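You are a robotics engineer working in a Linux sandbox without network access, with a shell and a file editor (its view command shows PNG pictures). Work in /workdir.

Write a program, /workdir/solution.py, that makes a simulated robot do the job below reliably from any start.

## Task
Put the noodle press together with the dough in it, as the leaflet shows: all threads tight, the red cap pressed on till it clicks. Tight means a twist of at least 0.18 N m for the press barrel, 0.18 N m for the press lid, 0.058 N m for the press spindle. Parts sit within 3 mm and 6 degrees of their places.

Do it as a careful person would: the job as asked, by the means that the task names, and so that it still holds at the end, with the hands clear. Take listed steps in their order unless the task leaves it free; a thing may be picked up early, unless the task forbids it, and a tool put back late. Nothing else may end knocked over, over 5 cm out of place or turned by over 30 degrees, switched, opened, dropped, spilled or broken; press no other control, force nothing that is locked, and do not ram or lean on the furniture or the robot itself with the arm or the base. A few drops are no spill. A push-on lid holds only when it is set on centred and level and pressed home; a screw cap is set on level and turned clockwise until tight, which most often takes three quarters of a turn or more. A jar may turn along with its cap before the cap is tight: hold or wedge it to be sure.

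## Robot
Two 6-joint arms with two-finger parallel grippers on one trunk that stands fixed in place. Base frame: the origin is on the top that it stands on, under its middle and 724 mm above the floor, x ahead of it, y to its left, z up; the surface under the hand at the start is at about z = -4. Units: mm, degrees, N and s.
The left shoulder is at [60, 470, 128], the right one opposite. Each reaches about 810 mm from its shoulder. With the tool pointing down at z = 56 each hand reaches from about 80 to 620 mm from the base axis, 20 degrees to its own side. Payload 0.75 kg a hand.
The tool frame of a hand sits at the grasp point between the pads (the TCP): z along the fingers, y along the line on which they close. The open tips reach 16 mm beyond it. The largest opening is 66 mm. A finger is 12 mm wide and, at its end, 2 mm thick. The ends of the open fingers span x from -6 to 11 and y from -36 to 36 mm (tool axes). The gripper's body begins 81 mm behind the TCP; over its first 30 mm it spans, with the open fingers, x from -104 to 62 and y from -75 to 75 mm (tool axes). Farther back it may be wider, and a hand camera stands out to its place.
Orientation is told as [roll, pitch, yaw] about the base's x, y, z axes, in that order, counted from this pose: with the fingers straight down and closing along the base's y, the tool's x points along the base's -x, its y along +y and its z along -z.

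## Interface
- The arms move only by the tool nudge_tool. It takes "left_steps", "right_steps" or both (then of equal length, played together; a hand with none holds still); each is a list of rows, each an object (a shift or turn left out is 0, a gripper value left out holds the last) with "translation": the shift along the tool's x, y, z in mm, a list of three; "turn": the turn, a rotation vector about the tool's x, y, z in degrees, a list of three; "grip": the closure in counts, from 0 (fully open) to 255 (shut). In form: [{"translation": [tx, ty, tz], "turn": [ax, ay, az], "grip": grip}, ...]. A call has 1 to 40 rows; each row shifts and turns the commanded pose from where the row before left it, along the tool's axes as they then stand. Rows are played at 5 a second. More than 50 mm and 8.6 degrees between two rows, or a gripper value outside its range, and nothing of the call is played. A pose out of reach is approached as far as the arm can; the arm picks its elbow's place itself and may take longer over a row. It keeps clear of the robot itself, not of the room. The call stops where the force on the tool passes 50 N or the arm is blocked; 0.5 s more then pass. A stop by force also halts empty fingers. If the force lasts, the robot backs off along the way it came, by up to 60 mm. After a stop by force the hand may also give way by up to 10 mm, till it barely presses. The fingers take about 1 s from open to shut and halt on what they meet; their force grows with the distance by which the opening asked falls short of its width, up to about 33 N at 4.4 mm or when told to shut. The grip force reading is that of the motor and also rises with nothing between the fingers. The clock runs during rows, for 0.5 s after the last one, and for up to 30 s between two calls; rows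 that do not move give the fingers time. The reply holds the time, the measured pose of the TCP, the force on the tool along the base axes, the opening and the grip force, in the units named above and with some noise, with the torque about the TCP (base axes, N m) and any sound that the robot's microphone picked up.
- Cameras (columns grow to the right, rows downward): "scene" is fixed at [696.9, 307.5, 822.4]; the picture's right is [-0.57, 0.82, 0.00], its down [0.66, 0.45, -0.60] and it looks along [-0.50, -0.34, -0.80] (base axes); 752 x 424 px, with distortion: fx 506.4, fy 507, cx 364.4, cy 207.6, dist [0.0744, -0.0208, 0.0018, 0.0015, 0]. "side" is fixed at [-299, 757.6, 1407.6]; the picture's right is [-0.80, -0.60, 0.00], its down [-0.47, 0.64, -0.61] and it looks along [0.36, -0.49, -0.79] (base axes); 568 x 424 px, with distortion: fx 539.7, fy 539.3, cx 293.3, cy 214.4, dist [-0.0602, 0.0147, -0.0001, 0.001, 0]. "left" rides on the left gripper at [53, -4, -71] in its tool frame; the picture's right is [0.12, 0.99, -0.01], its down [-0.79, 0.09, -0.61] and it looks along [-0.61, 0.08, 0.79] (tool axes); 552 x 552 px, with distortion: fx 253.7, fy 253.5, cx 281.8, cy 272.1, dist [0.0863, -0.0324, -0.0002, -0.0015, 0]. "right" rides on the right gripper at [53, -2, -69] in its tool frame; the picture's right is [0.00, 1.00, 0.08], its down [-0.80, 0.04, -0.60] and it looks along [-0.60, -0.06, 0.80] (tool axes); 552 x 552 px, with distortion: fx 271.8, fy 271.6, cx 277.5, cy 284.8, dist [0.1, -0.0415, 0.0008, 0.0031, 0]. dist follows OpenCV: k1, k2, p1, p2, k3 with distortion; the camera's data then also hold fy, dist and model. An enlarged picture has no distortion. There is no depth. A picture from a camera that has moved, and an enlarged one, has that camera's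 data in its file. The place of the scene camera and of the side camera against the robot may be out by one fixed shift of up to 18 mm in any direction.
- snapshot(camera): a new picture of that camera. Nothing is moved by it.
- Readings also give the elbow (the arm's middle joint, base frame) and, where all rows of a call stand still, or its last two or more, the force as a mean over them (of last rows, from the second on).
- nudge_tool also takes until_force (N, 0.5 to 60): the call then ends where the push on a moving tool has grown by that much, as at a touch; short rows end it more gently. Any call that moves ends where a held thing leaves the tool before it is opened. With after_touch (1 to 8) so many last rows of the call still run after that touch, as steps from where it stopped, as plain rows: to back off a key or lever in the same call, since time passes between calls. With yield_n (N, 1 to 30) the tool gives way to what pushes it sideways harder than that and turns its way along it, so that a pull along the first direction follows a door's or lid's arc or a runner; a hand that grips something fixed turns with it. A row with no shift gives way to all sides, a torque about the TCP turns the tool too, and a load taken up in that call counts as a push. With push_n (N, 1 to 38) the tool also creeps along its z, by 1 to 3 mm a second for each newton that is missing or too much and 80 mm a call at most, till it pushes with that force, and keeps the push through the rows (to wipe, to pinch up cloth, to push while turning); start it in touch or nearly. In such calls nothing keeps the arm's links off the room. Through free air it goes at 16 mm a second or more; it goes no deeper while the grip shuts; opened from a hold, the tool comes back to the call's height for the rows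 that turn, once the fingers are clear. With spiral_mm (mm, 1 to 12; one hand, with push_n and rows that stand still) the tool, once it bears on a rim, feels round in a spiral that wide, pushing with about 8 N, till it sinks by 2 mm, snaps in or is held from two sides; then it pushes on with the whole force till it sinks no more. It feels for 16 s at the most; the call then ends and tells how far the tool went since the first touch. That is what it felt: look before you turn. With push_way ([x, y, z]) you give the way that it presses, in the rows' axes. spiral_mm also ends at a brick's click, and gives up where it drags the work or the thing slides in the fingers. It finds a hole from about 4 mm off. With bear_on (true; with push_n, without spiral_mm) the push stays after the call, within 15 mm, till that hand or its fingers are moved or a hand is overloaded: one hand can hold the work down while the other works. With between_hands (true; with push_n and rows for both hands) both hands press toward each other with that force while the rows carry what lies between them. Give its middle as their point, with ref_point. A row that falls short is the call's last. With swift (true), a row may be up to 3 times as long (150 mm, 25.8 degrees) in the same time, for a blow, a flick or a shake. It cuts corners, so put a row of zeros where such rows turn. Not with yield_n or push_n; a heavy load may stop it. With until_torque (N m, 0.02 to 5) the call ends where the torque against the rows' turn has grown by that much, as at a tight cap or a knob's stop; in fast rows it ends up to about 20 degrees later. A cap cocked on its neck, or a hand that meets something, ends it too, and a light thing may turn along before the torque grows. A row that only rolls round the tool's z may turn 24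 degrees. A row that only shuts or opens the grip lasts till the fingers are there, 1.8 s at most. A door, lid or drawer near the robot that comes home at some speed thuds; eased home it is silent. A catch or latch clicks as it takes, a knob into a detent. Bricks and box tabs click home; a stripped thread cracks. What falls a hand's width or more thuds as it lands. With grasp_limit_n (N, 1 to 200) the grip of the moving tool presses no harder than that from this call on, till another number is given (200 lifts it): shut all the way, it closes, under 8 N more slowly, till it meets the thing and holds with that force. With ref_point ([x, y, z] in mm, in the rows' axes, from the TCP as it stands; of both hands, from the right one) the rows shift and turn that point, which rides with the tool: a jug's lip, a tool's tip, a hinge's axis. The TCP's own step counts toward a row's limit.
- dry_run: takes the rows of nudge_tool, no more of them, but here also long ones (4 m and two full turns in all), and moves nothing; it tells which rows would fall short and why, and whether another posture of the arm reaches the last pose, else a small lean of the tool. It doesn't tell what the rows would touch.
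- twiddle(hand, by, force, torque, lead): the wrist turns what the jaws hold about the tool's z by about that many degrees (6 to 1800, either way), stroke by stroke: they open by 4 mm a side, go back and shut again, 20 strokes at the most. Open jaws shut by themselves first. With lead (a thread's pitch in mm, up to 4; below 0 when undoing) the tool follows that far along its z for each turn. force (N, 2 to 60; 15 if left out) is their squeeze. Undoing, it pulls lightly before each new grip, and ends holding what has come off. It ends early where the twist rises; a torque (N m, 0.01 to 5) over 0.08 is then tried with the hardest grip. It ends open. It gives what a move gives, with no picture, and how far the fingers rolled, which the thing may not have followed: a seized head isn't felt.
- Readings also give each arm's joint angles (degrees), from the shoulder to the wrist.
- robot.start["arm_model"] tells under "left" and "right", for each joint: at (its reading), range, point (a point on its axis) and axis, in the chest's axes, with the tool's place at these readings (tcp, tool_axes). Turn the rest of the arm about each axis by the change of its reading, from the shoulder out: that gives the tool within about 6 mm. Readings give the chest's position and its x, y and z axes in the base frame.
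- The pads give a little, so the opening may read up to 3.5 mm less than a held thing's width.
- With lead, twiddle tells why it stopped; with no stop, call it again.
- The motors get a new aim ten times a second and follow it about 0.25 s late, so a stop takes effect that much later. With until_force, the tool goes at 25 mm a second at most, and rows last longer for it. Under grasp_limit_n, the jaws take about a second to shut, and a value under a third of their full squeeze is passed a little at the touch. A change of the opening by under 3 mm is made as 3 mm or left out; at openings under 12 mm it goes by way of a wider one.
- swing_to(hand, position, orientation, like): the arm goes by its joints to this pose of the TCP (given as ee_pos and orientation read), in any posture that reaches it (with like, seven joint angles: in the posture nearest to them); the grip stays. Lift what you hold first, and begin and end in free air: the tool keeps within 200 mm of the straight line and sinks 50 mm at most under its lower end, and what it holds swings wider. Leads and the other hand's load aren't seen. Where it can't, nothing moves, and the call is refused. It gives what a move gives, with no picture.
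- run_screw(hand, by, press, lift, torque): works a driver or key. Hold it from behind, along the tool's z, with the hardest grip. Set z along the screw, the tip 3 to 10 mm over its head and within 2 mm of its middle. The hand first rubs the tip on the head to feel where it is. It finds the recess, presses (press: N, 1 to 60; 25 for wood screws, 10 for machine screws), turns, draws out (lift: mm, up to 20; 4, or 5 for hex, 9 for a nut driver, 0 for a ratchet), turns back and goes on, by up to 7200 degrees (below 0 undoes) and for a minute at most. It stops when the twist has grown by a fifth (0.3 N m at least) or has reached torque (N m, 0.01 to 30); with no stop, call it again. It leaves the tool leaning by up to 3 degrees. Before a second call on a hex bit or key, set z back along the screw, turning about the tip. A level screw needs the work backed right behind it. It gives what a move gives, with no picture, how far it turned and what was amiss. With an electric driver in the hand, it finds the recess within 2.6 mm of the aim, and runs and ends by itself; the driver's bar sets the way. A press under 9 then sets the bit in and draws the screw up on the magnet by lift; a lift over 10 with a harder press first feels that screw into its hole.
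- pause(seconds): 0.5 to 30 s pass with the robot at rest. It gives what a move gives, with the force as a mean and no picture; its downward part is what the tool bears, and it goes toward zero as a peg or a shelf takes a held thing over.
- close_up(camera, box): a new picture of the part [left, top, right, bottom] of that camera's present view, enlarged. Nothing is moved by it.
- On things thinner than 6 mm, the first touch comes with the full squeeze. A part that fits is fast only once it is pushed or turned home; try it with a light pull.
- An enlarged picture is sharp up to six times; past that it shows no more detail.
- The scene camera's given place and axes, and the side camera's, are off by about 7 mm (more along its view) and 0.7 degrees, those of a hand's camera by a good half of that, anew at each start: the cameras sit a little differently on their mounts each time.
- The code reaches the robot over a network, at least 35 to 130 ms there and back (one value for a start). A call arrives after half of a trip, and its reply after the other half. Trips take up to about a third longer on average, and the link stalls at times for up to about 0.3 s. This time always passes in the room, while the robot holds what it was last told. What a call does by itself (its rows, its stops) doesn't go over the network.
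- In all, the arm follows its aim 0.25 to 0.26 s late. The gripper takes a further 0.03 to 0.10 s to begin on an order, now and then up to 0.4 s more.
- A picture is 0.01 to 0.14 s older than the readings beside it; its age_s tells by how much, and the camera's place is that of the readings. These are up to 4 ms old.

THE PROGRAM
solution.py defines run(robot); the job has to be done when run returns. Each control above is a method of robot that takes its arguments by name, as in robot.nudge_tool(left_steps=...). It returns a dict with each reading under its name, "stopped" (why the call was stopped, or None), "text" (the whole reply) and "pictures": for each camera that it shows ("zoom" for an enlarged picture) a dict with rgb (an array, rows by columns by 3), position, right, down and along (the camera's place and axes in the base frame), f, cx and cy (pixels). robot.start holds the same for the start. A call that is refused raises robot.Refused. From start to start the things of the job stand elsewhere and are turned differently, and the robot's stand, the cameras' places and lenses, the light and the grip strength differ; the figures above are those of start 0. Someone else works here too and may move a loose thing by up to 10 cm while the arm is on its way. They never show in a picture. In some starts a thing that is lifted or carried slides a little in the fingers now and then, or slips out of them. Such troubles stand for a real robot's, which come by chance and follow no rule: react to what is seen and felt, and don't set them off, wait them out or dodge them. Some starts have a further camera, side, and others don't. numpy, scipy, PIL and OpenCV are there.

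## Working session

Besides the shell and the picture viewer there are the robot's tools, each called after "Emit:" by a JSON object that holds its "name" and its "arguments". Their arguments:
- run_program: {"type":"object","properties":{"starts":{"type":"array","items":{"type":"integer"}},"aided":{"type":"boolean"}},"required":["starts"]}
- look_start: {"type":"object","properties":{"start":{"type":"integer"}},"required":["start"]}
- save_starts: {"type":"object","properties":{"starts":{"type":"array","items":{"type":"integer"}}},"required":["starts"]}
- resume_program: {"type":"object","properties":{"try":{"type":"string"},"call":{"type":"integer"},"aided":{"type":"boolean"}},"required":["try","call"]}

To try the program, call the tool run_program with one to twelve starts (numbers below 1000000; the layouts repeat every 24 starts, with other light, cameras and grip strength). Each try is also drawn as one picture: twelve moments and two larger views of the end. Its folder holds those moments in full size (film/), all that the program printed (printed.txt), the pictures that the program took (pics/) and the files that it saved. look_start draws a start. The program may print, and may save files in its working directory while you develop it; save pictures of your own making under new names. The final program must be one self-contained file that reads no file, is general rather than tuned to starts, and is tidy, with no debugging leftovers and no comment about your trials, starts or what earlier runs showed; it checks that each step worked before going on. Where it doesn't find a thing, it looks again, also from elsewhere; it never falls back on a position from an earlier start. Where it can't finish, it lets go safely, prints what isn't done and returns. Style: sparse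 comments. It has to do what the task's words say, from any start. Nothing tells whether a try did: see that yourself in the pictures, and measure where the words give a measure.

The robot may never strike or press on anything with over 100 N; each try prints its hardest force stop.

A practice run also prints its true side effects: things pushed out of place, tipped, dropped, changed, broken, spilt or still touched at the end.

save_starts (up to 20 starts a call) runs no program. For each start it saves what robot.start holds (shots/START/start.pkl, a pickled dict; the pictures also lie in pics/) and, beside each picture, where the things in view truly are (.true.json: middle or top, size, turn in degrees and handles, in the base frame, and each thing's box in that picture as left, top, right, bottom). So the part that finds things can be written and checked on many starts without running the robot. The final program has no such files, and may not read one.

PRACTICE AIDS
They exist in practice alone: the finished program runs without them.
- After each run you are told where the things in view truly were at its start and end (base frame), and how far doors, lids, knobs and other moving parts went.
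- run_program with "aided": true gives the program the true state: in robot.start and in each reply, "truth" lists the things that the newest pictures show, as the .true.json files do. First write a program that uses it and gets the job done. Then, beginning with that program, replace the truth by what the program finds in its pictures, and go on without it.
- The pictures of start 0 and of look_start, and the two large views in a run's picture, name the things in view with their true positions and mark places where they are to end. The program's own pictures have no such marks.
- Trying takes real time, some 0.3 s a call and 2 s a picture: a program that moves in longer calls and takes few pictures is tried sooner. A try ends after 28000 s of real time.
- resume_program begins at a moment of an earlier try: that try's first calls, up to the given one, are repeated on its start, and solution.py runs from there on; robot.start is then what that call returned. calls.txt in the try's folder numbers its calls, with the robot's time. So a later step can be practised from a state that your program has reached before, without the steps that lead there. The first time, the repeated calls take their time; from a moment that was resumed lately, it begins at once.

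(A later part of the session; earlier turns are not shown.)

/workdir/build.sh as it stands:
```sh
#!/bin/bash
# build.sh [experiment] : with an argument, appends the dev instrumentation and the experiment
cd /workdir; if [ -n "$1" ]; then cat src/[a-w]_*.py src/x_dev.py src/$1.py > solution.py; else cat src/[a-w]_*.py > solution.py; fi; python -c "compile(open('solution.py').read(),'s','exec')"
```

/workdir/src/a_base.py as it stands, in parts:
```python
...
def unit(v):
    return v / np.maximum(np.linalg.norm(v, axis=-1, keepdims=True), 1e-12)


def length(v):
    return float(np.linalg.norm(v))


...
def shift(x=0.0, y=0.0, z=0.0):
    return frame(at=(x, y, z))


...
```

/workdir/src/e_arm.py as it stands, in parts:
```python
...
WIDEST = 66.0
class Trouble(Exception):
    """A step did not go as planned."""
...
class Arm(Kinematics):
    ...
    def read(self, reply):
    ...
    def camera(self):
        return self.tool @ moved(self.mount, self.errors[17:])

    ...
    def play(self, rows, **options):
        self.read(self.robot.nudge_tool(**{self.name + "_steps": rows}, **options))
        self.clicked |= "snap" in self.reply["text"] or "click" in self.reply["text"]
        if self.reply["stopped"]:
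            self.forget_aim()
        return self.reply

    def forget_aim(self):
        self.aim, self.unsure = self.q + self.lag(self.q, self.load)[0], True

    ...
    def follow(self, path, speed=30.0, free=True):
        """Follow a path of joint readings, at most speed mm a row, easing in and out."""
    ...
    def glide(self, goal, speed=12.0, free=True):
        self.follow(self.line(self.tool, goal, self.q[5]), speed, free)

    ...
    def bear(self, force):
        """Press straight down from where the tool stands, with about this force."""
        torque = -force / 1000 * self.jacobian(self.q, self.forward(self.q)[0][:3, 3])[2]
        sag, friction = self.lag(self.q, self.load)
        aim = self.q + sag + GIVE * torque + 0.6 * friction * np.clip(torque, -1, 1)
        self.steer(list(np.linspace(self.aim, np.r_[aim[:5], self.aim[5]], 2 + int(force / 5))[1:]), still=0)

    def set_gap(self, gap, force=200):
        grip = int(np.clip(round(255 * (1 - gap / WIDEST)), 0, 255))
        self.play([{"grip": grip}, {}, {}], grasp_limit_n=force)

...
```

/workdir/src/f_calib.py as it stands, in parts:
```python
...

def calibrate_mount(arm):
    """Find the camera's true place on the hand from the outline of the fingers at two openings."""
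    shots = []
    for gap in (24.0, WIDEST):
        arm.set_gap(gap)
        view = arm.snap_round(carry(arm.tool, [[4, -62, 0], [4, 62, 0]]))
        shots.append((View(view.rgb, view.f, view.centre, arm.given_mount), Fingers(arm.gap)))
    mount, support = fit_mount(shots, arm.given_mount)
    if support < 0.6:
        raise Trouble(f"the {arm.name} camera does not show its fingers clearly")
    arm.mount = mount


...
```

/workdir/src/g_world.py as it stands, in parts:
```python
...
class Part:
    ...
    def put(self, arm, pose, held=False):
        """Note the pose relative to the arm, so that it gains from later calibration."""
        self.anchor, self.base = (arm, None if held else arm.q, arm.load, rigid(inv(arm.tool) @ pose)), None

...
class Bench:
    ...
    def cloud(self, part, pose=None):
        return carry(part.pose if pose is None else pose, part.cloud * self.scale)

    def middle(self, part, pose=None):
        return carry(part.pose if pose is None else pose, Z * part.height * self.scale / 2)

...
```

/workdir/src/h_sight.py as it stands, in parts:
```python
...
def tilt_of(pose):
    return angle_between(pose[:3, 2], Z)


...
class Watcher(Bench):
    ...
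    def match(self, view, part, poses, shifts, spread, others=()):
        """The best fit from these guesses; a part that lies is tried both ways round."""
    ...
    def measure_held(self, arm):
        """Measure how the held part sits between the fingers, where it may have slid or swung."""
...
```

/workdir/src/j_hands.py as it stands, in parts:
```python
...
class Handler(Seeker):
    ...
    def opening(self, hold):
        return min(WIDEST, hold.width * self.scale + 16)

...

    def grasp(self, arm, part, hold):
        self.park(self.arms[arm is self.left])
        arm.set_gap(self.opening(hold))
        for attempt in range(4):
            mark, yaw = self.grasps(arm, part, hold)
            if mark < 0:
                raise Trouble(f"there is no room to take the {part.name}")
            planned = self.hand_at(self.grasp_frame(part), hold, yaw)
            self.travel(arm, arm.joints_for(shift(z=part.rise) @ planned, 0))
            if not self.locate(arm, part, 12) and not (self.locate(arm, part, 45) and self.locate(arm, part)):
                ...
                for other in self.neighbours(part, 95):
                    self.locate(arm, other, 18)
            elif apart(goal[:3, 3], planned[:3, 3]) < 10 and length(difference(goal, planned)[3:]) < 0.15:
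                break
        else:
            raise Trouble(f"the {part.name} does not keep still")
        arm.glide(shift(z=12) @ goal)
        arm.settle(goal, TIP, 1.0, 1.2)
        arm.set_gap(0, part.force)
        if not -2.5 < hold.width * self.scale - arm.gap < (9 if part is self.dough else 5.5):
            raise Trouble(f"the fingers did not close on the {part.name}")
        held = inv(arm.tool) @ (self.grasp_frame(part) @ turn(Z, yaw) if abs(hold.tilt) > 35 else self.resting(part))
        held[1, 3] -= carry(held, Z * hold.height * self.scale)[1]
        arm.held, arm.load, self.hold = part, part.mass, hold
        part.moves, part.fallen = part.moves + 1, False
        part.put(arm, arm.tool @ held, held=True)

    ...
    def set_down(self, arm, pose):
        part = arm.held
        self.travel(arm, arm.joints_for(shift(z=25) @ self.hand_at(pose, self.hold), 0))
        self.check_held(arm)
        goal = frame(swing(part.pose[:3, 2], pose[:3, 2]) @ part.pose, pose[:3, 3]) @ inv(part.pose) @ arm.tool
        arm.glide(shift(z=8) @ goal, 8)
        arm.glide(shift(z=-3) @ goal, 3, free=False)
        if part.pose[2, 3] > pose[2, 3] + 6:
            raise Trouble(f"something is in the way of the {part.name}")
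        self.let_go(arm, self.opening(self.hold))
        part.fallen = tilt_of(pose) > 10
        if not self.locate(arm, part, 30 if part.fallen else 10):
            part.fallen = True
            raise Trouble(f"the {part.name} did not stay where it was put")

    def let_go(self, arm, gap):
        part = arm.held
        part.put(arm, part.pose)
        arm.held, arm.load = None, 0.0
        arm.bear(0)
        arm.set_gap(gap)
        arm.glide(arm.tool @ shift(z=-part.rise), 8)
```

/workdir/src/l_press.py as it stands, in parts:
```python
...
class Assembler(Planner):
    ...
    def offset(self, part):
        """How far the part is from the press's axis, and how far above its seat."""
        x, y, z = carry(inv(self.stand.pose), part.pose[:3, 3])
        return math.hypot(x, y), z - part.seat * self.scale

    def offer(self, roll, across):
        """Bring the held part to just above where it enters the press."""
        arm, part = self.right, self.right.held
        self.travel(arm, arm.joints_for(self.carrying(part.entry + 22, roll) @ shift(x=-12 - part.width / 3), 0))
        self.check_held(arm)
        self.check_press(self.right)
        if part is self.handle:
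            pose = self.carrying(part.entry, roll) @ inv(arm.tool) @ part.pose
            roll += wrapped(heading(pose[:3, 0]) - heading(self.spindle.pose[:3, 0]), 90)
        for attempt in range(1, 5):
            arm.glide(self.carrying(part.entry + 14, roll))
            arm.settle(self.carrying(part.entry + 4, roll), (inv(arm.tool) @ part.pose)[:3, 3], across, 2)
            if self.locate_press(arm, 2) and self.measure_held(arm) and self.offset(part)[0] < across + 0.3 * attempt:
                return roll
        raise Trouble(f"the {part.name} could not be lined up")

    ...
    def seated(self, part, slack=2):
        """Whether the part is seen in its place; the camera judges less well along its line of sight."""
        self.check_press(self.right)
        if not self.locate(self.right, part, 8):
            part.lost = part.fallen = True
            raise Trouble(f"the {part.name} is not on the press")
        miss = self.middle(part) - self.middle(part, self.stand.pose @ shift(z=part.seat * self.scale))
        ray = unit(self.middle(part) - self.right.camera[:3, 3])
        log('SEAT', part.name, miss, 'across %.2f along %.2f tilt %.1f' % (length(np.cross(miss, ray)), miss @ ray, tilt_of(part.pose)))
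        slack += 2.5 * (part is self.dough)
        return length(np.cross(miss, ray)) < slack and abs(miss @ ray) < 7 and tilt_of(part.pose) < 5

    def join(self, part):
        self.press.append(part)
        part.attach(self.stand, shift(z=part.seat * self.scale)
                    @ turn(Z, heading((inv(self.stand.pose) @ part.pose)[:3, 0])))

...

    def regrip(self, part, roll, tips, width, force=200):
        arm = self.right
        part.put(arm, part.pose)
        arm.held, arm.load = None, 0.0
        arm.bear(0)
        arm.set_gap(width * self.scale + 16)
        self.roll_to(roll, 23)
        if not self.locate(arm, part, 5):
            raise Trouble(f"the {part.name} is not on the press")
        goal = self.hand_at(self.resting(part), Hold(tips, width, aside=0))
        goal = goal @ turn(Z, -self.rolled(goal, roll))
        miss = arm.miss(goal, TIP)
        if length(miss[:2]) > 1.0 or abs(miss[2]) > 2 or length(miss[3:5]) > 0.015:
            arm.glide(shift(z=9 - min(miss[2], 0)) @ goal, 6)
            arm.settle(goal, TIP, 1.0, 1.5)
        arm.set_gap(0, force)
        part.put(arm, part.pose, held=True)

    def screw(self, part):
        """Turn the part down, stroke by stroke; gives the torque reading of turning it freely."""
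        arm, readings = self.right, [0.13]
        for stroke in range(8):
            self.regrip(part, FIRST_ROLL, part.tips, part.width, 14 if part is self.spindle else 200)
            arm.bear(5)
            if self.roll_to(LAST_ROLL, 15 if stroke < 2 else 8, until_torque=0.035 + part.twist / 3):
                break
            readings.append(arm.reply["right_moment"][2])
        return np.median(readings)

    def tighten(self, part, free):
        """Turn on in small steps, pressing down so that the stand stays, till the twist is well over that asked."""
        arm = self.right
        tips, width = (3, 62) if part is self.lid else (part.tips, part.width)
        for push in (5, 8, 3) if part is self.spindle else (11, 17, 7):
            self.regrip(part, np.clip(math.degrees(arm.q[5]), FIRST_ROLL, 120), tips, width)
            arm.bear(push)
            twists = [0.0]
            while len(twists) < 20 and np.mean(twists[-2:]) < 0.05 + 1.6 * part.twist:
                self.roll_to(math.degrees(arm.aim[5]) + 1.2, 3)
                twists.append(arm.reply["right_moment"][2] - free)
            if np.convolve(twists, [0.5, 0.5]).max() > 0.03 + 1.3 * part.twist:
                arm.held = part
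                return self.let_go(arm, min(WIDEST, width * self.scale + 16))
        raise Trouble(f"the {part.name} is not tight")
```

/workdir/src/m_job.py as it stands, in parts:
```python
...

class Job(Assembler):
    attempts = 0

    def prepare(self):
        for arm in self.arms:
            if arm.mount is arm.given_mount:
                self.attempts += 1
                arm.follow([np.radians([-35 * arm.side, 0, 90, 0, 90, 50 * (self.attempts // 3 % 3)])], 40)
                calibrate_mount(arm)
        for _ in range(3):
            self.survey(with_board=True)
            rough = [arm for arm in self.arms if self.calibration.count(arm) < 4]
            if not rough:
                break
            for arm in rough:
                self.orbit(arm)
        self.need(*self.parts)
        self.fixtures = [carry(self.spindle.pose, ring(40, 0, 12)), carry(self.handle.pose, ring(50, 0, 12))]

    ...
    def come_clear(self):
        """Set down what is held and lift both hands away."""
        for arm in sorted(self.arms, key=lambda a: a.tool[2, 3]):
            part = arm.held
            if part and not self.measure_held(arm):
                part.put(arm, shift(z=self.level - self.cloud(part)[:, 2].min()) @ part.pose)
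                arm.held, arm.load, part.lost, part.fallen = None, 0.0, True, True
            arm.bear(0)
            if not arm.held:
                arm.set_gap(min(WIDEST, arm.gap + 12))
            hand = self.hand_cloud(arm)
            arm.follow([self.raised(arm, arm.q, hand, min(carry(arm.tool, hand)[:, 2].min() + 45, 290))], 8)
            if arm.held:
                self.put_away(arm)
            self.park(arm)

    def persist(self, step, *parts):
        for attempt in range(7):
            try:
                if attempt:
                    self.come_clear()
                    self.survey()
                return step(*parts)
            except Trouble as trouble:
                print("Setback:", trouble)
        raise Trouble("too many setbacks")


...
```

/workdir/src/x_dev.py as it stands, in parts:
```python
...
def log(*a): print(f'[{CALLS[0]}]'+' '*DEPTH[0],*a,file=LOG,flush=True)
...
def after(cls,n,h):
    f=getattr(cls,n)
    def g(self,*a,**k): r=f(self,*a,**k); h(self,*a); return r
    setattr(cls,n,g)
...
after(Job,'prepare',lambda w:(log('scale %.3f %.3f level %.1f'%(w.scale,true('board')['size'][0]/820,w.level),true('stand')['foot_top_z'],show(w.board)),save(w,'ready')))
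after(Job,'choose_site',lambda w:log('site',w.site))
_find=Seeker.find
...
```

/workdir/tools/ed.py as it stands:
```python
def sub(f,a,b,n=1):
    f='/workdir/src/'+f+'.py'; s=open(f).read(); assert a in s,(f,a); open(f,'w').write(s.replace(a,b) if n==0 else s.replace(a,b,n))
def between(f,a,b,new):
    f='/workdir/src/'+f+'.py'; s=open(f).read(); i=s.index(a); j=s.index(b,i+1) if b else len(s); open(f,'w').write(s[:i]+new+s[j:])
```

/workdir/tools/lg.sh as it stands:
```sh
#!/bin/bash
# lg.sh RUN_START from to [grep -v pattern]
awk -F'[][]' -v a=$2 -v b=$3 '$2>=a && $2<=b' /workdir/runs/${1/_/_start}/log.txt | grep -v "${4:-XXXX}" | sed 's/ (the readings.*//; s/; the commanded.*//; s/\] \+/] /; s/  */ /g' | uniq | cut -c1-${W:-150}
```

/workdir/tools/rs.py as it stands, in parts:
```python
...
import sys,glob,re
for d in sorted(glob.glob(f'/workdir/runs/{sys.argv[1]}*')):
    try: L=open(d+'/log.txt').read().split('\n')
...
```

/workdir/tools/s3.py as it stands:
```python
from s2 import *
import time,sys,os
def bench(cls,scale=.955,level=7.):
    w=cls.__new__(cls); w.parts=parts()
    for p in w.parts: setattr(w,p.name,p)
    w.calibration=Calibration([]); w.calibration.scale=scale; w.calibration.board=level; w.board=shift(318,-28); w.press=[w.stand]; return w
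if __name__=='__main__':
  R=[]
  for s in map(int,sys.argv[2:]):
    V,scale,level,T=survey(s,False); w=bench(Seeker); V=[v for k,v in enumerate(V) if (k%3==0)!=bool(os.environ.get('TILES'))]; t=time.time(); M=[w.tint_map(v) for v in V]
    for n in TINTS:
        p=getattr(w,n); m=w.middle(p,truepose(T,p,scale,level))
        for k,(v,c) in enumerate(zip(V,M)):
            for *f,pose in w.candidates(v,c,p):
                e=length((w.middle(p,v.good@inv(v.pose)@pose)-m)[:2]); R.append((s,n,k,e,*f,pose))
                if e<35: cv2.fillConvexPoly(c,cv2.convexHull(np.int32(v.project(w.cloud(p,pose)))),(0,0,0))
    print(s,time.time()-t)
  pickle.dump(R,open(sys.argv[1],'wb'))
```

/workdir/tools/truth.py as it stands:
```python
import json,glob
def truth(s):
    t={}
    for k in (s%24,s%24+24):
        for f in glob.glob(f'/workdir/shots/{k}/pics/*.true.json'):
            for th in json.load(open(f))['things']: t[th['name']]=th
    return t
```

```bash
cd /workdir/tools && python - <<'E'
from ed import *
sub('l_press','''    def regrip(self, part, roll, tips, width, force=200):
        arm = self.right
        part.put(arm, part.pose)
        arm.held, arm.load = None, 0.0
        arm.bear(0)
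        arm.set_gap(width * self.scale + 16)
''','''    def regrip(self, part, roll, tips, width):
        arm = self.right
        self.open(arm, width * self.scale + 16)
''')
sub('l_press','''        arm.set_gap(0, force)
        part.put(arm, part.pose, held=True)
''','''        self.shut(arm, part, width)
        part.put(arm, part.pose, held=True)
''')
sub('l_press',', part.width, 14 if part is self.spindle else 200)',', part.width)')
sub('l_press','''                arm.held = part
                return self.let_go(arm, min(WIDEST, width * self.scale + 16))''','''                return self.let_go(arm, width * self.scale + 16)''')
sub('j_hands','''        arm.set_gap(0, part.force)
        if not -2.5 < hold.width * self.scale - arm.gap < (9 if part is self.dough else 5.5):
            raise Trouble(f"the fingers did not close on the {part.name}")
''','''        self.shut(arm, part, hold.width)
''')
sub('j_hands','''        arm.held, arm.load, self.hold = part, part.mass, hold
''','''        arm.load, self.hold = part.mass, hold
''')
sub('j_hands','''    def grasp(self, arm, part, hold):
''','''    def shut(self, arm, part, width):
        arm.set_gap(0, part.force)
        if not -2.5 < width * self.scale - arm.gap < (9 if part is self.dough else 5.5):
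            raise Trouble(f"the fingers did not close on the {part.name}")
        arm.held = part

    def open(self, arm, gap):
        if arm.held:
            arm.held.put(arm, arm.held.pose)
        arm.held, arm.load = None, 0.0
        arm.bear(0)
        arm.set_gap(gap)

    def grasp(self, arm, part, hold):
''')
between('j_hands','    def let_go',None,'''    def let_go(self, arm, gap):
        rise = arm.held.rise
        self.open(arm, gap)
        arm.glide(arm.tool @ shift(z=-rise), 8)
''')
sub('l_press','''    def offer(self''','''    def engaged(self, part):
        """Whether the part may have caught on the press, so that lifting it would lift the press."""
        across, above = self.offset(part)
        catches = part.twist or part is self.cap
        return catches and across < 25 and above < (part.entry - part.seat) * self.scale - 2

    def offer(self''')
between('m_job','class Job','        for _ in range(3):','''class Job(Assembler):
    def prepare(self):
        for arm in self.arms:
            if arm.mount is arm.given_mount and not any(calibrate_mount(arm, roll) for roll in (0, 50, 100)):
                raise Trouble(f"the {arm.name} camera does not show its fingers clearly")
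''')
between('m_job','            part = arm.held\n','            hand = self.hand_cloud','''            part = arm.held
            if part and self.engaged(part):
                self.open(arm, max(part.width + 16, arm.gap + 12))
            elif part and not self.measure_held(arm):
                self.open(arm, self.opening(self.hold))
                part.put(arm, shift(z=self.level - self.cloud(part)[:, 2].min()) @ part.pose)
                part.lost = part.fallen = True
            elif part:
                arm.bear(0)
            else:
                self.open(arm, arm.gap + 12)
''')
sub('m_job','''            except Trouble as trouble:
                print("Setback:"''','''            except (Trouble, ValueError) as trouble:
                print("Setback:"''')
sub('f_calib','def calibrate_mount(arm):','def calibrate_mount(arm, roll):')
sub('f_calib','''    shots = []
''','''    arm.follow([np.radians([-35 * arm.side, 0, 90, 0, 90, roll])], 40)
    shots = []
''')
sub('f_calib','''    if support < 0.6:
        raise Trouble(f"the {arm.name} camera does not show its fingers clearly")
    arm.mount = mount
''','''    if support > 0.6:
        arm.mount = mount
    return arm.mount is mount
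''')
sub('e_arm','''        self.read(self.robot.nudge_tool(**{self.name + "_steps": rows}, **options))
''','''        try:
            self.read(self.robot.nudge_tool(**{self.name + "_steps": rows}, **options))
        except self.robot.Refused as refusal:
            self.forget_aim()
            raise Trouble(f"a move of the {self.name} arm was refused: {refusal}") from refusal
''')
# SEAT logging moves to the dev file
sub('l_press','''        log('SEAT', part.name, miss, 'across %.2f along %.2f tilt %.1f' % (length(np.cross(miss, ray)), miss @ ray, tilt_of(part.pose)))
''','')
sub('x_dev','''after(Job,'choose_site\'''','''def seat(self,part,*a):
    miss = self.middle(part) - self.middle(part, self.stand.pose @ shift(z=part.seat * self.scale)); ray = unit(self.middle(part) - self.right.camera[:3, 3])
    log('SEAT', part.name, miss, 'across %.2f along %.2f tilt %.1f' % (length(np.cross(miss, ray)), miss @ ray, tilt_of(part.pose)))
after(Job,'seated',seat)
after(Job,'choose_site\'''')
E
cd ..; cat > src/x13.py <<'E'
_ph=Job.press_home
Job.press_home=lambda self,most:_ph(self,6 if most==30 else most)
E
grep -h "gap (0,200)" runs/027_start7[589]/log.txt | awk '{print $(NF-1)}' | tr '\n' ' '; grep -h "scale" runs/027_start7[589]/log.txt | cut -c1-40; for s in 75 78 82; do tools/lg.sh 027_$s 0 400 'fit s\|-> loc\|settle' | grep -A22 slide_stand | grep "TRUE\|slide\|gap (" | cut -c1-140| head -9; done
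```

```text
50.3 23.7 49.6 42.2 41.8 50.3 50.0 49.6 50.0 49.6 11.8 11.8 23.7 23.7 23.7 23.3 57.4 19.2 19.2 18.9 17.0 51.2 50.8 43.0 50.6 51.1 51.4 51.4 50.8 51.4 12.0 11.9 23.8 23.8 24.2 24.2 23.9 59.2 19.9 20.0 19.4 19.4 18.2 17.6 50.3 17.8 49.6 42.2 41.8 41.8 50.3 49.6 49.6 50.0 50.0 11.5 11.5 23.3 23.7 23.7 23.3 57.0 19.2 19.2 19.2 17.0 [67] scale 0.942 0.941 level 12.3 [11.0,
[61] scale 0.970 0.963 level 7.6 [5.0, 7
[61] scale 0.942 0.944 level 5.3 [3.0, 7
[104] slide_stand
[105] gap (65.60) <[ 395.6 -168.9 79. ] z[0.1 0.3] h-140> F[-0.74, -0.36, -4.34] M[0.11, -0.04, -0.02] gap 65.9 0.1N
[110] gap (0,200) <[357.6 3. 89.2] z[ 9.8 16.8] h-120> F[1.27, 1.02, 4.43] M[-0.21, 0.07, -0.17] gap 49.6 32.8N
[111] TRUE stand [254.0, -99.0, 46.0] 33.0 0 
[113] gap (66.00) <[ 246.5 -101.4 88.2] z[ 8.6 18. ] h-114> F[0.08, 1.83, 1.02] M[-0.1, 0.08, -0.05] gap 65.9 0.1N
[117] gap (59.13) <[333.9 431.2 259.6] z[-0.1 0.5] h170> F[0.63, -0.74, -3.98] M[0.05, -0.08, 0.06] gap 58.8 0.0N
[124] gap (0,200) <[204.3 122.1 32. ] z[ 3.5 -19.5] h100> F[0.67, -0.34, 3.87] M[0.1, 0.19, 0.09] gap 42.2 32.8N
[125] TRUE die [208.0, 118.0, 40.0] 77.0 0 
[78] slide_stand
[80] gap (66.00) <[ 329.3 -422.9 260. ] z[-1.4 2.4] h-172> F[3.97, 1.44, 1.02] M[0.03, -0.1, 0.05] gap 65.8 0.0N
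[87] gap (0,200) <[341.9 -19.8 84.2] z[-0.1 -0.1] h-120> F[0.49, 0.76, 3.37] M[-0.18, -0.05, -0.08] gap 50.8 33.2N
[88] TRUE stand [383.0, -160.0, 41.0] 21.0 0 
[90] gap (66.00) <[ 378.4 -153.6 82.6] z[-0.1 0.4] h-133> F[0.4, 0.48, -0.11] M[-0.09, 0.05, 0.01] gap 65.8 0.0N
[93] gap (60.05) <[ 380.1 -153.2 116.2] z[0.2 0.4] h-133> F[2.98, 2.75, -2.61] M[0.03, 0.12, 0.09] gap 59.8 0.0N
[98] gap (0,200) <[ 251.8 -184.9 26.8] z[ 0. -0.1] h160> F[-0.38, 1.16, 3.23] M[-0.16, 0.02, -0.02] gap 43.0 32.6N
[99] TRUE die [254.0, -188.0, 32.0] 25.0 0 
[178] slide_stand
[180] gap (66.00) <[449.3 220.8 301.7] z[14. -0.2] h0> F[-9.4, 6.31, -7.51] M[0.02, -0.05, 0.08] gap 66.0 0.1N
[185] gap (0,200) <[282.6 358.1 84.6] z[31.2 26.1] h-140> F[0.6, -1.87, 4.03] M[-0.01, -0.03, -0.09] gap 51.4 33.0N
[186] TRUE stand [275.0, 88.0, 42.0] -114.0 0 
[187] TRUE stand [266.0, -68.0, 41.0] -123.0 0 
[189] gap (66.00) <[265.4 -62.9 85. ] z[40.6 -2. ] h176> F[-2.12, 6.61, -0.25] M[-0.01, -0.04, 0.14] gap 65.7 0.2N
[193] gap (61.13) <[ 326. -427. 260.1] z[-2.2 1.2] h-168> F[6.68, 0.86, 3.79] M[0.02, 0.06, 0.1] gap 61.0 0.2N
[200] gap (0,200) <[ 299.2 -320.8 24.8] z[-0.2 -0.2] h160> F[0.03, 1.02, 3.66] M[-0.05, 0.06, -0.12] gap 43.4 32.3N
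[201] TRUE die [306.0, -323.0, 33.0] 124.0 0 
```

```bash
cd /workdir && ./build.sh x13; cd tools; OMP_NUM_THREADS=1 timeout 300 python p1.py 4 2>&1 | tail -3
```

```text
4 L:barr/45h72>(414,-77) R:cap>(340,-343) L:stan/-20>>(253,-88) L:die>(241,63) L:doug>(231,63) L:pist>(241,63) d428 -41 sta65 dou43 19
```

Emit:
{"name": "run_program", "arguments": {"starts": [83,84,85,86,88,89,90,91], "aided": true}}

```text
start 83: the program ran to its end; ended at 1111 s after 647 calls; force stops 0; side effects: none; picture: runs/028_start83/film.png
truly, at the start (base frame, mm): noodle press stand middle [353.0, 28.0, 38.0], turned -87.0 degrees; brass noodle die middle [266.0, 199.0, 8.0], turned 134.0 degrees; noodle dough middle [390.0, 152.0, 27.0], turned 60.0 degrees; white piston middle [229.0, 309.0, 15.0], turned 24.0 degrees; black cross handle middle [258.0, -221.0, 17.0], turned -97.0 degrees; press barrel middle [459.0, 332.0, 31.0], turned 41.0 degrees; press lid middle [331.0, -112.0, 17.0], turned 163.0 degrees; press spindle middle [364.0, -230.0, 47.0], turned 144.0 degrees; red end cap middle [203.0, 194.0, 11.0], turned -49.0 degrees; beech board middle [327.0, 12.0, 8.0], turned -97.0 degrees; noodle press leaflet middle [615.0, -29.0, 124.0], turned -95.0 degrees
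truly, at the end (base frame, mm): noodle press stand middle [226.0, -75.0, 38.0], turned -91.0 degrees; brass noodle die middle [225.0, -75.0, 75.0], turned 110.0 degrees; noodle dough middle [227.0, -76.0, 104.0], turned 47.0 degrees; white piston middle [226.0, -75.0, 140.0], turned -67.0 degrees; black cross handle middle [226.0, -75.0, 224.0], turned 162.0 degrees; press barrel middle [226.0, -75.0, 108.0], turned 73.0 degrees; press lid middle [226.0, -75.0, 157.0], turned -134.0 degrees; press spindle middle [226.0, -75.0, 197.0], turned 162.0 degrees; red end cap middle [226.0, -75.0, 239.0], turned -99.0 degrees; napkin middle [690.0, 417.0, 12.0], its own corners [[637.0, 306.0, 1.0], [681.0, 381.0, -8.0], [733.0, 504.0, -8.0], [637.0, 398.0, 17.0]], 17% lying open
Setback: the right arm has no free way
The noodle press is assembled.
calls 647 real 1602

start 84: the program ran to its end; ended at 1150 s after 656 calls; force stops 0; side effects: none; picture: runs/028_start84/film.png
truly, at the start (base frame, mm): noodle press stand middle [293.0, -21.0, 43.0], turned -98.0 degrees; brass noodle die middle [169.0, 258.0, 14.0], turned -57.0 degrees; noodle dough middle [337.0, -124.0, 32.0], turned 19.0 degrees; white piston middle [268.0, 248.0, 21.0], turned 178.0 degrees; black cross handle middle [292.0, -289.0, 23.0], turned -88.0 degrees; press barrel middle [446.0, 264.0, 36.0], turned -73.0 degrees; press lid middle [415.0, -115.0, 23.0], turned -81.0 degrees; press spindle middle [401.0, -283.0, 51.0], turned 54.0 degrees; red end cap middle [187.0, -180.0, 17.0], turned -70.0 degrees; beech board middle [322.0, -57.0, 14.0], turned -88.0 degrees; noodle press leaflet middle [601.0, -23.0, 131.0], turned -89.0 degrees
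truly, at the end (base frame, mm): noodle press stand middle [250.0, -117.0, 43.0], turned -106.0 degrees; brass noodle die middle [250.0, -117.0, 78.0], turned -76.0 degrees; noodle dough middle [251.0, -115.0, 106.0], turned 30.0 degrees; white piston middle [250.0, -116.0, 141.0], turned 116.0 degrees; black cross handle middle [250.0, -117.0, 222.0], turned 112.0 degrees; press barrel middle [250.0, -117.0, 111.0], turned -92.0 degrees; press lid middle [250.0, -117.0, 157.0], turned 48.0 degrees; press spindle middle [250.0, -117.0, 196.0], turned 110.0 degrees; red end cap middle [250.0, -117.0, 237.0], turned 57.0 degrees; napkin middle [615.0, 440.0, 19.0], its own corners [[577.0, 322.0, 8.0], [610.0, 403.0, -1.0], [645.0, 532.0, -1.0], [565.0, 413.0, 24.0]], 17% lying open
Setback: the dough is not where it was
The noodle press is assembled.
calls 656 real 1635

start 85: the program ran to its end; ended at 1130 s after 640 calls; force stops 0; side effects: none; picture: runs/028_start85/film.png
truly, at the start (base frame, mm): noodle press stand middle [386.0, 43.0, 37.0], turned -107.0 degrees; brass noodle die middle [259.0, 89.0, 7.0], turned -101.0 degrees; noodle dough middle [376.0, 332.0, 26.0], turned -167.0 degrees; white piston middle [256.0, 316.0, 15.0], turned 78.0 degrees; black cross handle middle [315.0, -261.0, 16.0], turned 100.0 degrees; press barrel middle [423.0, 232.0, 29.0], turned 106.0 degrees; press lid middle [403.0, -164.0, 16.0], turned 92.0 degrees; press spindle middle [431.0, -245.0, 45.0], turned -125.0 degrees; red end cap middle [209.0, 58.0, 10.0], turned 116.0 degrees; beech board middle [356.0, -13.0, 7.0], turned -88.0 degrees; noodle press leaflet middle [626.0, -26.0, 124.0], turned -88.0 degrees
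truly, at the end (base frame, mm): noodle press stand middle [276.0, -103.0, 37.0], turned -110.0 degrees; brass noodle die middle [276.0, -103.0, 72.0], turned -145.0 degrees; noodle dough middle [277.0, -102.0, 100.0], turned 164.0 degrees; white piston middle [277.0, -103.0, 136.0], turned -16.0 degrees; black cross handle middle [276.0, -103.0, 217.0], turned -65.0 degrees; press barrel middle [276.0, -103.0, 105.0], turned 75.0 degrees; press lid middle [276.0, -103.0, 152.0], turned 9.0 degrees; press spindle middle [276.0, -103.0, 191.0], turned -152.0 degrees; red end cap middle [276.0, -103.0, 232.0], turned -119.0 degrees; napkin middle [649.0, 438.0, 12.0], its own corners [[610.0, 321.0, 1.0], [644.0, 401.0, -8.0], [680.0, 530.0, -8.0], [599.0, 412.0, 17.0]], 17% lying open
Setback: the right arm was stopped: stopped in row 5 (right hand): the held thing left the tool; the commanded pose is now the measured one
Setback: the right arm was stopped: stopped in row 8 (right hand): the held thing left the tool; the commanded pose is now the measured one
The noodle press is assembled.
calls 640 real 1581

start 86: the program ran to its end; ended at 923 s after 528 calls; force stops 0; side effects: none; picture: runs/028_start86/film.png
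truly, at the start (base frame, mm): noodle press stand middle [341.0, 41.0, 39.0], turned 28.0 degrees; brass noodle die middle [215.0, 39.0, 10.0], turned 170.0 degrees; noodle dough middle [278.0, 199.0, 28.0], turned -135.0 degrees; white piston middle [228.0, 212.0, 17.0], turned 116.0 degrees; black cross handle middle [295.0, -263.0, 19.0], turned 94.0 degrees; press barrel middle [389.0, 251.0, 32.0], turned 3.0 degrees; press lid middle [311.0, -157.0, 19.0], turned -35.0 degrees; press spindle middle [386.0, -262.0, 47.0], turned 34.0 degrees; red end cap middle [187.0, -169.0, 12.0], turned 62.0 degrees; beech board middle [324.0, -28.0, 10.0], turned -91.0 degrees; noodle press leaflet middle [593.0, -38.0, 126.0], turned -90.0 degrees
truly, at the end (base frame, mm): noodle press stand middle [358.0, -127.0, 39.0], turned 10.0 degrees; brass noodle die middle [358.0, -127.0, 74.0], turned 133.0 degrees; noodle dough middle [358.0, -127.0, 102.0], turned -170.0 degrees; white piston middle [357.0, -127.0, 137.0], turned 81.0 degrees; black cross handle middle [357.0, -127.0, 219.0], turned 71.0 degrees; press barrel middle [358.0, -127.0, 106.0], turned -118.0 degrees; press lid middle [358.0, -127.0, 153.0], turned 137.0 degrees; press spindle middle [358.0, -127.0, 192.0], turned -109.0 degrees; red end cap middle [358.0, -127.0, 233.0], turned 142.0 degrees; napkin middle [634.0, 425.0, 15.0], its own corners [[591.0, 309.0, 3.0], [628.0, 388.0, -6.0], [669.0, 516.0, -6.0], [583.0, 401.0, 20.0]], 17% lying open
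The noodle press is assembled.
calls 528 real 1377

start 88: the program ran to its end; ended at 992 s after 487 calls; force stops 0; side effects: none; picture: runs/028_start88/film.png
truly, at the start (base frame, mm): noodle press stand middle [373.0, 63.0, 46.0], turned 80.0 degrees; brass noodle die middle [261.0, -18.0, 15.0], turned 63.0 degrees; noodle dough middle [438.0, -47.0, 35.0], turned 34.0 degrees; white piston middle [179.0, 56.0, 23.0], turned 7.0 degrees; black cross handle middle [319.0, -253.0, 25.0], turned 92.0 degrees; press barrel middle [286.0, 374.0, 38.0], turned -173.0 degrees; press lid middle [486.0, -306.0, 25.0], turned -21.0 degrees; press spindle middle [427.0, -264.0, 54.0], turned 115.0 degrees; red end cap middle [303.0, -123.0, 18.0], turned 92.0 degrees; beech board middle [343.0, -3.0, 15.0], turned -85.0 degrees; noodle press leaflet middle [624.0, 4.0, 132.0], turned -86.0 degrees
truly, at the end (base frame, mm): noodle press stand middle [266.0, -94.0, 46.0], turned 62.0 degrees; brass noodle die middle [266.0, -93.0, 83.0], turned 62.0 degrees; noodle dough middle [265.0, -93.0, 112.0], turned 63.0 degrees; white piston middle [179.0, 55.0, 23.0], turned 7.0 degrees; black cross handle middle [318.0, -253.0, 25.0], turned 92.0 degrees; press barrel middle [266.0, -94.0, 116.0], turned 175.0 degrees; press lid middle [485.0, -307.0, 25.0], turned -21.0 degrees; press spindle middle [427.0, -265.0, 54.0], turned 115.0 degrees; red end cap middle [323.0, -356.0, 18.0], turned 89.0 degrees; napkin middle [634.0, 459.0, 20.0], its own corners [[597.0, 340.0, 8.0], [629.0, 421.0, 0.0], [663.0, 551.0, 0.0], [584.0, 431.0, 25.0]], 17% lying open
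Setback: the dough is not where it was
Setback: the right arm was stopped: stopped in row 4 (right hand): the held thing left the tool; the commanded pose is now the measured one
Setback: the dough is not in the hand
Setback: there is no way to move the dough
Setback: the dough was not found
Setback: there is no way to move the dough
Setback: the dough was not found
Not done: dough, piston, lid, spindle, handle, cap not fitted.
calls 487 real 1235

start 89: the program ran to its end; ended at 969 s after 553 calls; force stops 0; side effects: none; picture: runs/028_start89/film.png
truly, at the start (base frame, mm): noodle press stand middle [390.0, 28.0, 46.0], turned 167.0 degrees; brass noodle die middle [192.0, 281.0, 15.0], turned 72.0 degrees; noodle dough middle [352.0, 256.0, 34.0], turned -168.0 degrees; white piston middle [181.0, 48.0, 23.0], turned -92.0 degrees; black cross handle middle [293.0, -282.0, 24.0], turned -89.0 degrees; press barrel middle [304.0, 344.0, 36.0], turned -41.0 degrees; press lid middle [435.0, 174.0, 25.0], turned 97.0 degrees; press spindle middle [395.0, -299.0, 54.0], turned -33.0 degrees; red end cap middle [230.0, -97.0, 18.0], turned -104.0 degrees; beech board middle [328.0, -38.0, 15.0], turned -89.0 degrees; noodle press leaflet middle [602.0, -58.0, 131.0], turned -88.0 degrees
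truly, at the end (base frame, mm): noodle press stand middle [390.0, -151.0, 46.0], turned 147.0 degrees; brass noodle die middle [390.0, -151.0, 83.0], turned -167.0 degrees; noodle dough middle [391.0, -149.0, 112.0], turned 153.0 degrees; white piston middle [390.0, -150.0, 149.0], turned -128.0 degrees; black cross handle middle [390.0, -151.0, 234.0], turned 98.0 degrees; press barrel middle [390.0, -151.0, 117.0], turned -106.0 degrees; press lid middle [390.0, -151.0, 166.0], turned 133.0 degrees; press spindle middle [390.0, -151.0, 207.0], turned 11.0 degrees; red end cap middle [390.0, -151.0, 249.0], turned 23.0 degrees; napkin middle [626.0, 407.0, 19.0], its own corners [[587.0, 289.0, 8.0], [621.0, 370.0, -1.0], [657.0, 498.0, -1.0], [575.0, 381.0, 24.0]], 17% lying open
The noodle press is assembled.
calls 553 real 1454

start 90: the program ran to its end; ended at 936 s after 542 calls; force stops 0; side effects: none; picture: runs/028_start90/film.png
truly, at the start (base frame, mm): noodle press stand middle [307.0, 4.0, 46.0], turned -140.0 degrees; brass noodle die middle [184.0, 223.0, 16.0], turned -153.0 degrees; noodle dough middle [441.0, 334.0, 35.0], turned -52.0 degrees; white piston middle [248.0, 202.0, 24.0], turned 155.0 degrees; black cross handle middle [314.0, -238.0, 25.0], turned 79.0 degrees; press barrel middle [298.0, 140.0, 39.0], turned 19.0 degrees; press lid middle [471.0, -110.0, 25.0], turned 42.0 degrees; press spindle middle [424.0, -229.0, 54.0], turned -117.0 degrees; red end cap middle [267.0, -197.0, 19.0], turned -141.0 degrees; beech board middle [334.0, 11.0, 16.0], turned -83.0 degrees; noodle press leaflet middle [612.0, 43.0, 133.0], turned -83.0 degrees
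truly, at the end (base frame, mm): noodle press stand middle [264.0, -87.0, 46.0], turned -145.0 degrees; brass noodle die middle [264.0, -87.0, 82.0], turned -177.0 degrees; noodle dough middle [265.0, -87.0, 110.0], turned 150.0 degrees; white piston middle [264.0, -87.0, 146.0], turned 76.0 degrees; black cross handle middle [263.0, -87.0, 229.0], turned -103.0 degrees; press barrel middle [264.0, -87.0, 115.0], turned 82.0 degrees; press lid middle [264.0, -87.0, 162.0], turned -88.0 degrees; press spindle middle [264.0, -87.0, 202.0], turned 168.0 degrees; red end cap middle [264.0, -87.0, 244.0], turned 25.0 degrees; napkin middle [585.0, 490.0, 21.0], its own corners [[557.0, 370.0, 9.0], [583.0, 453.0, 1.0], [608.0, 584.0, 1.0], [537.0, 460.0, 26.0]], 17% lying open
The noodle press is assembled.
calls 542 real 1416

start 91: the program ran to its end; ended at 927 s after 542 calls; force stops 0; side effects: none; picture: runs/028_start91/film.png
truly, at the start (base frame, mm): noodle press stand middle [311.0, 29.0, 39.0], turned 101.0 degrees; brass noodle die middle [191.0, 168.0, 8.0], turned 107.0 degrees; noodle dough middle [362.0, -83.0, 27.0], turned 61.0 degrees; white piston middle [256.0, 298.0, 16.0], turned 21.0 degrees; black cross handle middle [314.0, -287.0, 18.0], turned -78.0 degrees; press barrel middle [450.0, 301.0, 31.0], turned -76.0 degrees; press lid middle [502.0, -327.0, 18.0], turned -91.0 degrees; press spindle middle [444.0, -308.0, 47.0], turned -99.0 degrees; red end cap middle [207.0, -152.0, 11.0], turned 0.0 degrees; napkin middle [629.0, 429.0, 13.0], its own corners [[592.0, 311.0, 2.0], [625.0, 392.0, -7.0], [659.0, 521.0, -7.0], [579.0, 402.0, 18.0]], 17% lying open
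truly, at the end (base frame, mm): noodle press stand middle [387.0, -162.0, 39.0], turned 89.0 degrees; brass noodle die middle [387.0, -162.0, 75.0], turned 107.0 degrees; noodle dough middle [387.0, -161.0, 103.0], turned 41.0 degrees; white piston middle [387.0, -162.0, 139.0], turned -15.0 degrees; black cross handle middle [386.0, -162.0, 222.0], turned 145.0 degrees; press barrel middle [387.0, -162.0, 108.0], turned -156.0 degrees; press lid middle [387.0, -162.0, 156.0], turned -45.0 degrees; press spindle middle [387.0, -162.0, 195.0], turned -37.0 degrees; red end cap middle [387.0, -162.0, 237.0], turned -173.0 degrees; napkin middle [629.0, 429.0, 13.0], its own corners [[592.0, 311.0, 2.0], [625.0, 392.0, -7.0], [659.0, 521.0, -7.0], [579.0, 402.0, 18.0]], 17% lying open
The noodle press is assembled.
calls 542 real 1395
```

```bash
cd /workdir; cp -r src bak/src3; python tools/rs.py 028; cat > tools/fin.py <<'E'
"""fin.py RUN : true offsets at join, snap step"""
import sys,glob,re
for d in sorted(glob.glob(f'/workdir/runs/{sys.argv[1]}*')):
    L=open(d+'/log.txt').read().split('\n'); out=[]; ph=0
    for l in L:
        m=re.search(r'TT (\w+) off \[ *(\S+) +(\S+?) *\] tilt (\S+) dz (\S+)',l)
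        if m: out.append('%s %.1f/%s'%(m[1][:3],(float(m[2])**2+float(m[3])**2)**.5,m[5]))
        m=re.match(r'\[(\d+)\] +press_home (\d+)',l)
        if m: ph=int(m[1]); most=m[2]
        if 'heard: snap' in l or 'click' in l: out.append('SNAP(%s)@%dN'%(most,2+4*(int(l[1:l.index(']')])-ph)))
    print(d.split('start')[1],' '.join(out))
E
python tools/fin.py 028; python tools/fin.py 027 | grep -o "SNAP[^ ]*" | tr '\n' ' '
```

```text
== 83 (L11) OK 647 calls 1110.7 s
    559 insert cap | the right arm has no free way
== 84 (L12) OK 656 calls 1149.6 s
    280 take right dough | the dough is not where it was
== 85 (L13) OK 640 calls 1129.5 s
    413 insert spindle | row 5: the held thing left the tool
    447 take right spindle | row 8: the held thing left the tool
== 86 (L14) OK 528 calls 922.9 s
== 88 (L16) FAIL after ['barrel'] 487 calls 992.4 s
    245 take right dough | the dough is not where it was
    306 insert dough | row 4: the held thing left the tool
    310 set_down right dough | the dough is not in the hand
    353 look_on_press dough | there is no way to move the dough
    395 look_on_press dough | the dough was not found
    437 look_on_press dough | there is no way to move the dough
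    479 look_on_press dough | the dough was not found
== 89 (L17) OK 553 calls 969.3 s
== 90 (L18) OK 542 calls 936.2 s
== 91 (L19) OK 542 calls 926.5 s
83 die 0.0/-0.1 bar 0.0/0.6 dou 1.0/0.3 pis 1.0/-1.6 lid 0.0/0.0 spi 0.0/-0.5 han 0.0/-0.7 SNAP(58)@42N cap 0.0/-0.1
84 die 0.0/0.4 bar 0.0/0.8 dou 1.4/0.1 pis 0.0/-0.9 lid 0.0/1.1 spi 0.0/0.1 han 0.0/0.2 SNAP(58)@50N cap 0.0/0.3
85 die 0.0/0.9 bar 0.0/0.3 dou 1.4/0.6 pis 1.0/-0.9 lid 0.0/1.1 spi 0.0/-0.1 han 0.0/0.6 SNAP(6)@6N cap 0.0/0.5
86 die 0.0/0.2 bar 0.0/-0.4 dou 1.0/-0.0 pis 1.0/-1.3 lid 0.0/-0.2 spi 0.0/-0.3 han 1.0/-0.3 SNAP(58)@18N cap 0.0/0.7
88 die 1.0/-0.3 bar 0.0/-0.6
89 die 0.0/0.0 bar 0.0/-0.2 dou 2.8/0.3 pis 1.4/-1.2 lid 0.0/0.2 spi 0.0/-0.4 han 0.0/-0.4 SNAP(58)@34N cap 0.0/1.0
90 die 1.4/0.0 bar 0.0/0.6 dou 1.0/0.6 pis 1.0/-0.5 lid 0.0/0.3 spi 0.0/-0.0 han 1.0/-0.2 SNAP(58)@10N cap 0.0/0.6
91 die 1.0/-0.3 bar 0.0/0.3 dou 1.0/-0.8 pis 0.0/-1.1 lid 0.0/-0.4 spi 0.0/-0.8 han 1.0/-0.3 SNAP(58)@18N cap 0.0/0.5
SNAP(30)@18N SNAP(30)@18N SNAP(30)@30N SNAP(58)@46N SNAP(30)@14N SNAP(58)@34N 
```

```bash
cd /workdir && tools/lg.sh 028_88 240 246 'find [^d]\|-> locate'; tools/lg.sh 028_88 0 245 | grep "TRUE dough"; echo ...; tools/lg.sh 028_88 300 353 'find [^d]\|-> locate\|gap'; tools/lg.sh 028_84 0 281 | grep "TRUE dough";  tools/lg.sh 028_84 277 280
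```

```text
[240] fit s=0.80 n=774 [-0.66 -0.4 0.7 -0.21 0.17 0. ] <[268.9 -94.2 70.3] z[0.2 0.2] h-179>
[240] -> seated True
[240] SEAT barrel [-0.26 0.2 0.28] across 0.23 along -0.37 tilt 0.3
[241] TT barrel off [0. 0.] tilt 0 dz -0.6 stand [266.0, -94.0, 46.0] 62.0
[241] SAVED barrel call 241 real 699
[241] fit dough
[241] move dough
[241] take right dough (37.00,39,-20,0,3.00)
[242] gap (53.54) <[269.1 -94.4 200.8] z[-0.2 -0.3] h142> F[-1.46, -1.05, -4.79] M[0.06, -0.11, -0.08] gap 53.6 0.1N
[243] TRUE dough [466.0, 11.0, 35.0] 36.0 0 
[243] locate right dough 12
[244] fit s=0.16 n=176 [ 0.05 2.75 0.02 -0. 0. -0. ] <[454. -50.8 11.3] z[0. 0.] h-0>
[244] locate right dough 45
[245] fit s=0.15 n=81 [0.07 1.79 0.01 0. 0. 0. ] <[448.6 -10.5 11.3] z[ 0. -0.] h-0>
[245] !! the dough is not where it was
[245] come_clear
[243] TRUE dough [466.0, 11.0, 35.0] 36.0 0 
...
[300] fit s=0.78 n=975 [-0.1 -0.44 -0.54 -0.12 0.13 0. ] <[268.9 -94.2 70.2] z[0.2 0.1] h-179>
[301] fit s=0.79 n=140 [ 0.67 -0.04 0.05 0.01 -0. 0. ] <[269.5 -94.6 166.1] z[-0.2 0. ] h21>
[301] held True <[ 1.6 -0. 47.8] z[ 0.1 -0. ] h-140>
[301] -> offer 0
[302] TRUE dough [266.0, -95.0, 152.0] 60.0 1 
[303] TRUE dough [266.0, -96.0, 159.0] 60.0 1 
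[304] TRUE dough [267.0, -95.0, 151.0] 60.0 1 
[305] TRUE dough [267.0, -95.0, 160.0] 60.0 1 
[306] TRUE dough [265.0, -93.0, 112.0] 63.0 0 
[306] ## nudge_tool stopped in row 4 (right hand): the held thing left the tool
[306] !! the right arm was stopped: stopped in row 4 (right hand): the held thing left the tool
[306] come_clear
[307] fit s=0.55 n=135 [ 0.21 0.03 0. -0. -0. -0. ] <[268.5 -93.8 131.3] z[-0.1 -0.1] h21>
[307] held True <[ 1.8 -0. 47.8] z[ 0.1 -0.1] h-140>
[309] set_down right <[ 416.1 -148.5 11.3] z[0. 0.] h40>
[310] held False <[ 1.8 -0. 47.8] z[ 0.1 -0.1] h-140>
[310] !! the dough is not in the hand
[310] come_clear
[310] held False <[ 1.8 -0. 47.8] z[ 0.1 -0.1] h-140>
[318] survey
[331] find dough LOST marks 0.00 0.37 883
[337] find dough LOST marks 0.00 0.36 902
[349] find dough LOST marks 0.00 0.45 925
[349] fit dough
[349] look_on_press dough
[351] locate_press right 10
[352] fit s=0.78 n=1113 [-0.25 0.23 -0.02 -0.13 0.16 0. ] <[268.7 -93.9 70.2] z[0.2 0.1] h-179>
[352] locate right dough 15
[353] fit s=0.07 n=73 [ 0.49 0.84 -0. 0. 0. 0. ] <[ 254.6 -108.3 11.3] z[ 0. -0.] h-18>
[353] fit s=0.73 n=62 [ 3.77 4.82 0.86 1.31 -2.63 -0.62] <[ 259. -103.7 12.2] z[-2.6 -1.3] h-1>
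[353] fit s=0.24 n=59 [ 2.13 4.71 0.46 0.03 0.46 -6.38] <[ 280.2 -107.1 30.5] z[-56.9 6.4] h-7>
[353] fit s=0.00 n=0 [0. 0. 0. 0. 0. 0.] <[245.3 -91.7 30.5] z[56.9 -6.4] h173>
[353] move dough
[353] !! there is no way to move the dough
[353] come_clear
[138] TRUE dough [336.0, -126.0, 55.0] 20.0 0 
[140] TRUE dough [436.0, -391.0, 58.0] -60.0 0 
[142] TRUE dough [436.0, -389.0, 41.0] -60.0 0 
[143] TRUE dough [437.0, -388.0, 32.0] -60.0 1 
[278] TRUE dough [375.0, -331.0, 28.0] -144.0 91 
[279] TRUE dough [375.0, -331.0, 27.0] -139.0 90 
[277] gap (51.85) <[ 246.5 -113.9 196.3] z[-0.3 -0.3] h-89> F[0.65, 1.38, -3.98] M[0.0, -0.02, -0.01] gap 51.4 0.0N
[278] TRUE dough [375.0, -331.0, 28.0] -144.0 91 
[278] locate right dough 12
[279] TRUE dough [375.0, -331.0, 27.0] -139.0 90 
[279] fit s=0.05 n=204 [ 0.55 0.01 0. -0. 0. 0. ] <[ 430. -380.3 12.2] z[0. 0.] h-80>
[279] -> locate False
[279] locate right dough 45
[280] fit s=0.17 n=103 [-0.58 -1.09 0. -0. 0. -0. ] <[ 431.4 -408.9 12.2] z[0. 0.] h-80>
[280] -> locate False
[280] !! the dough is not where it was
[280] come_clear
```

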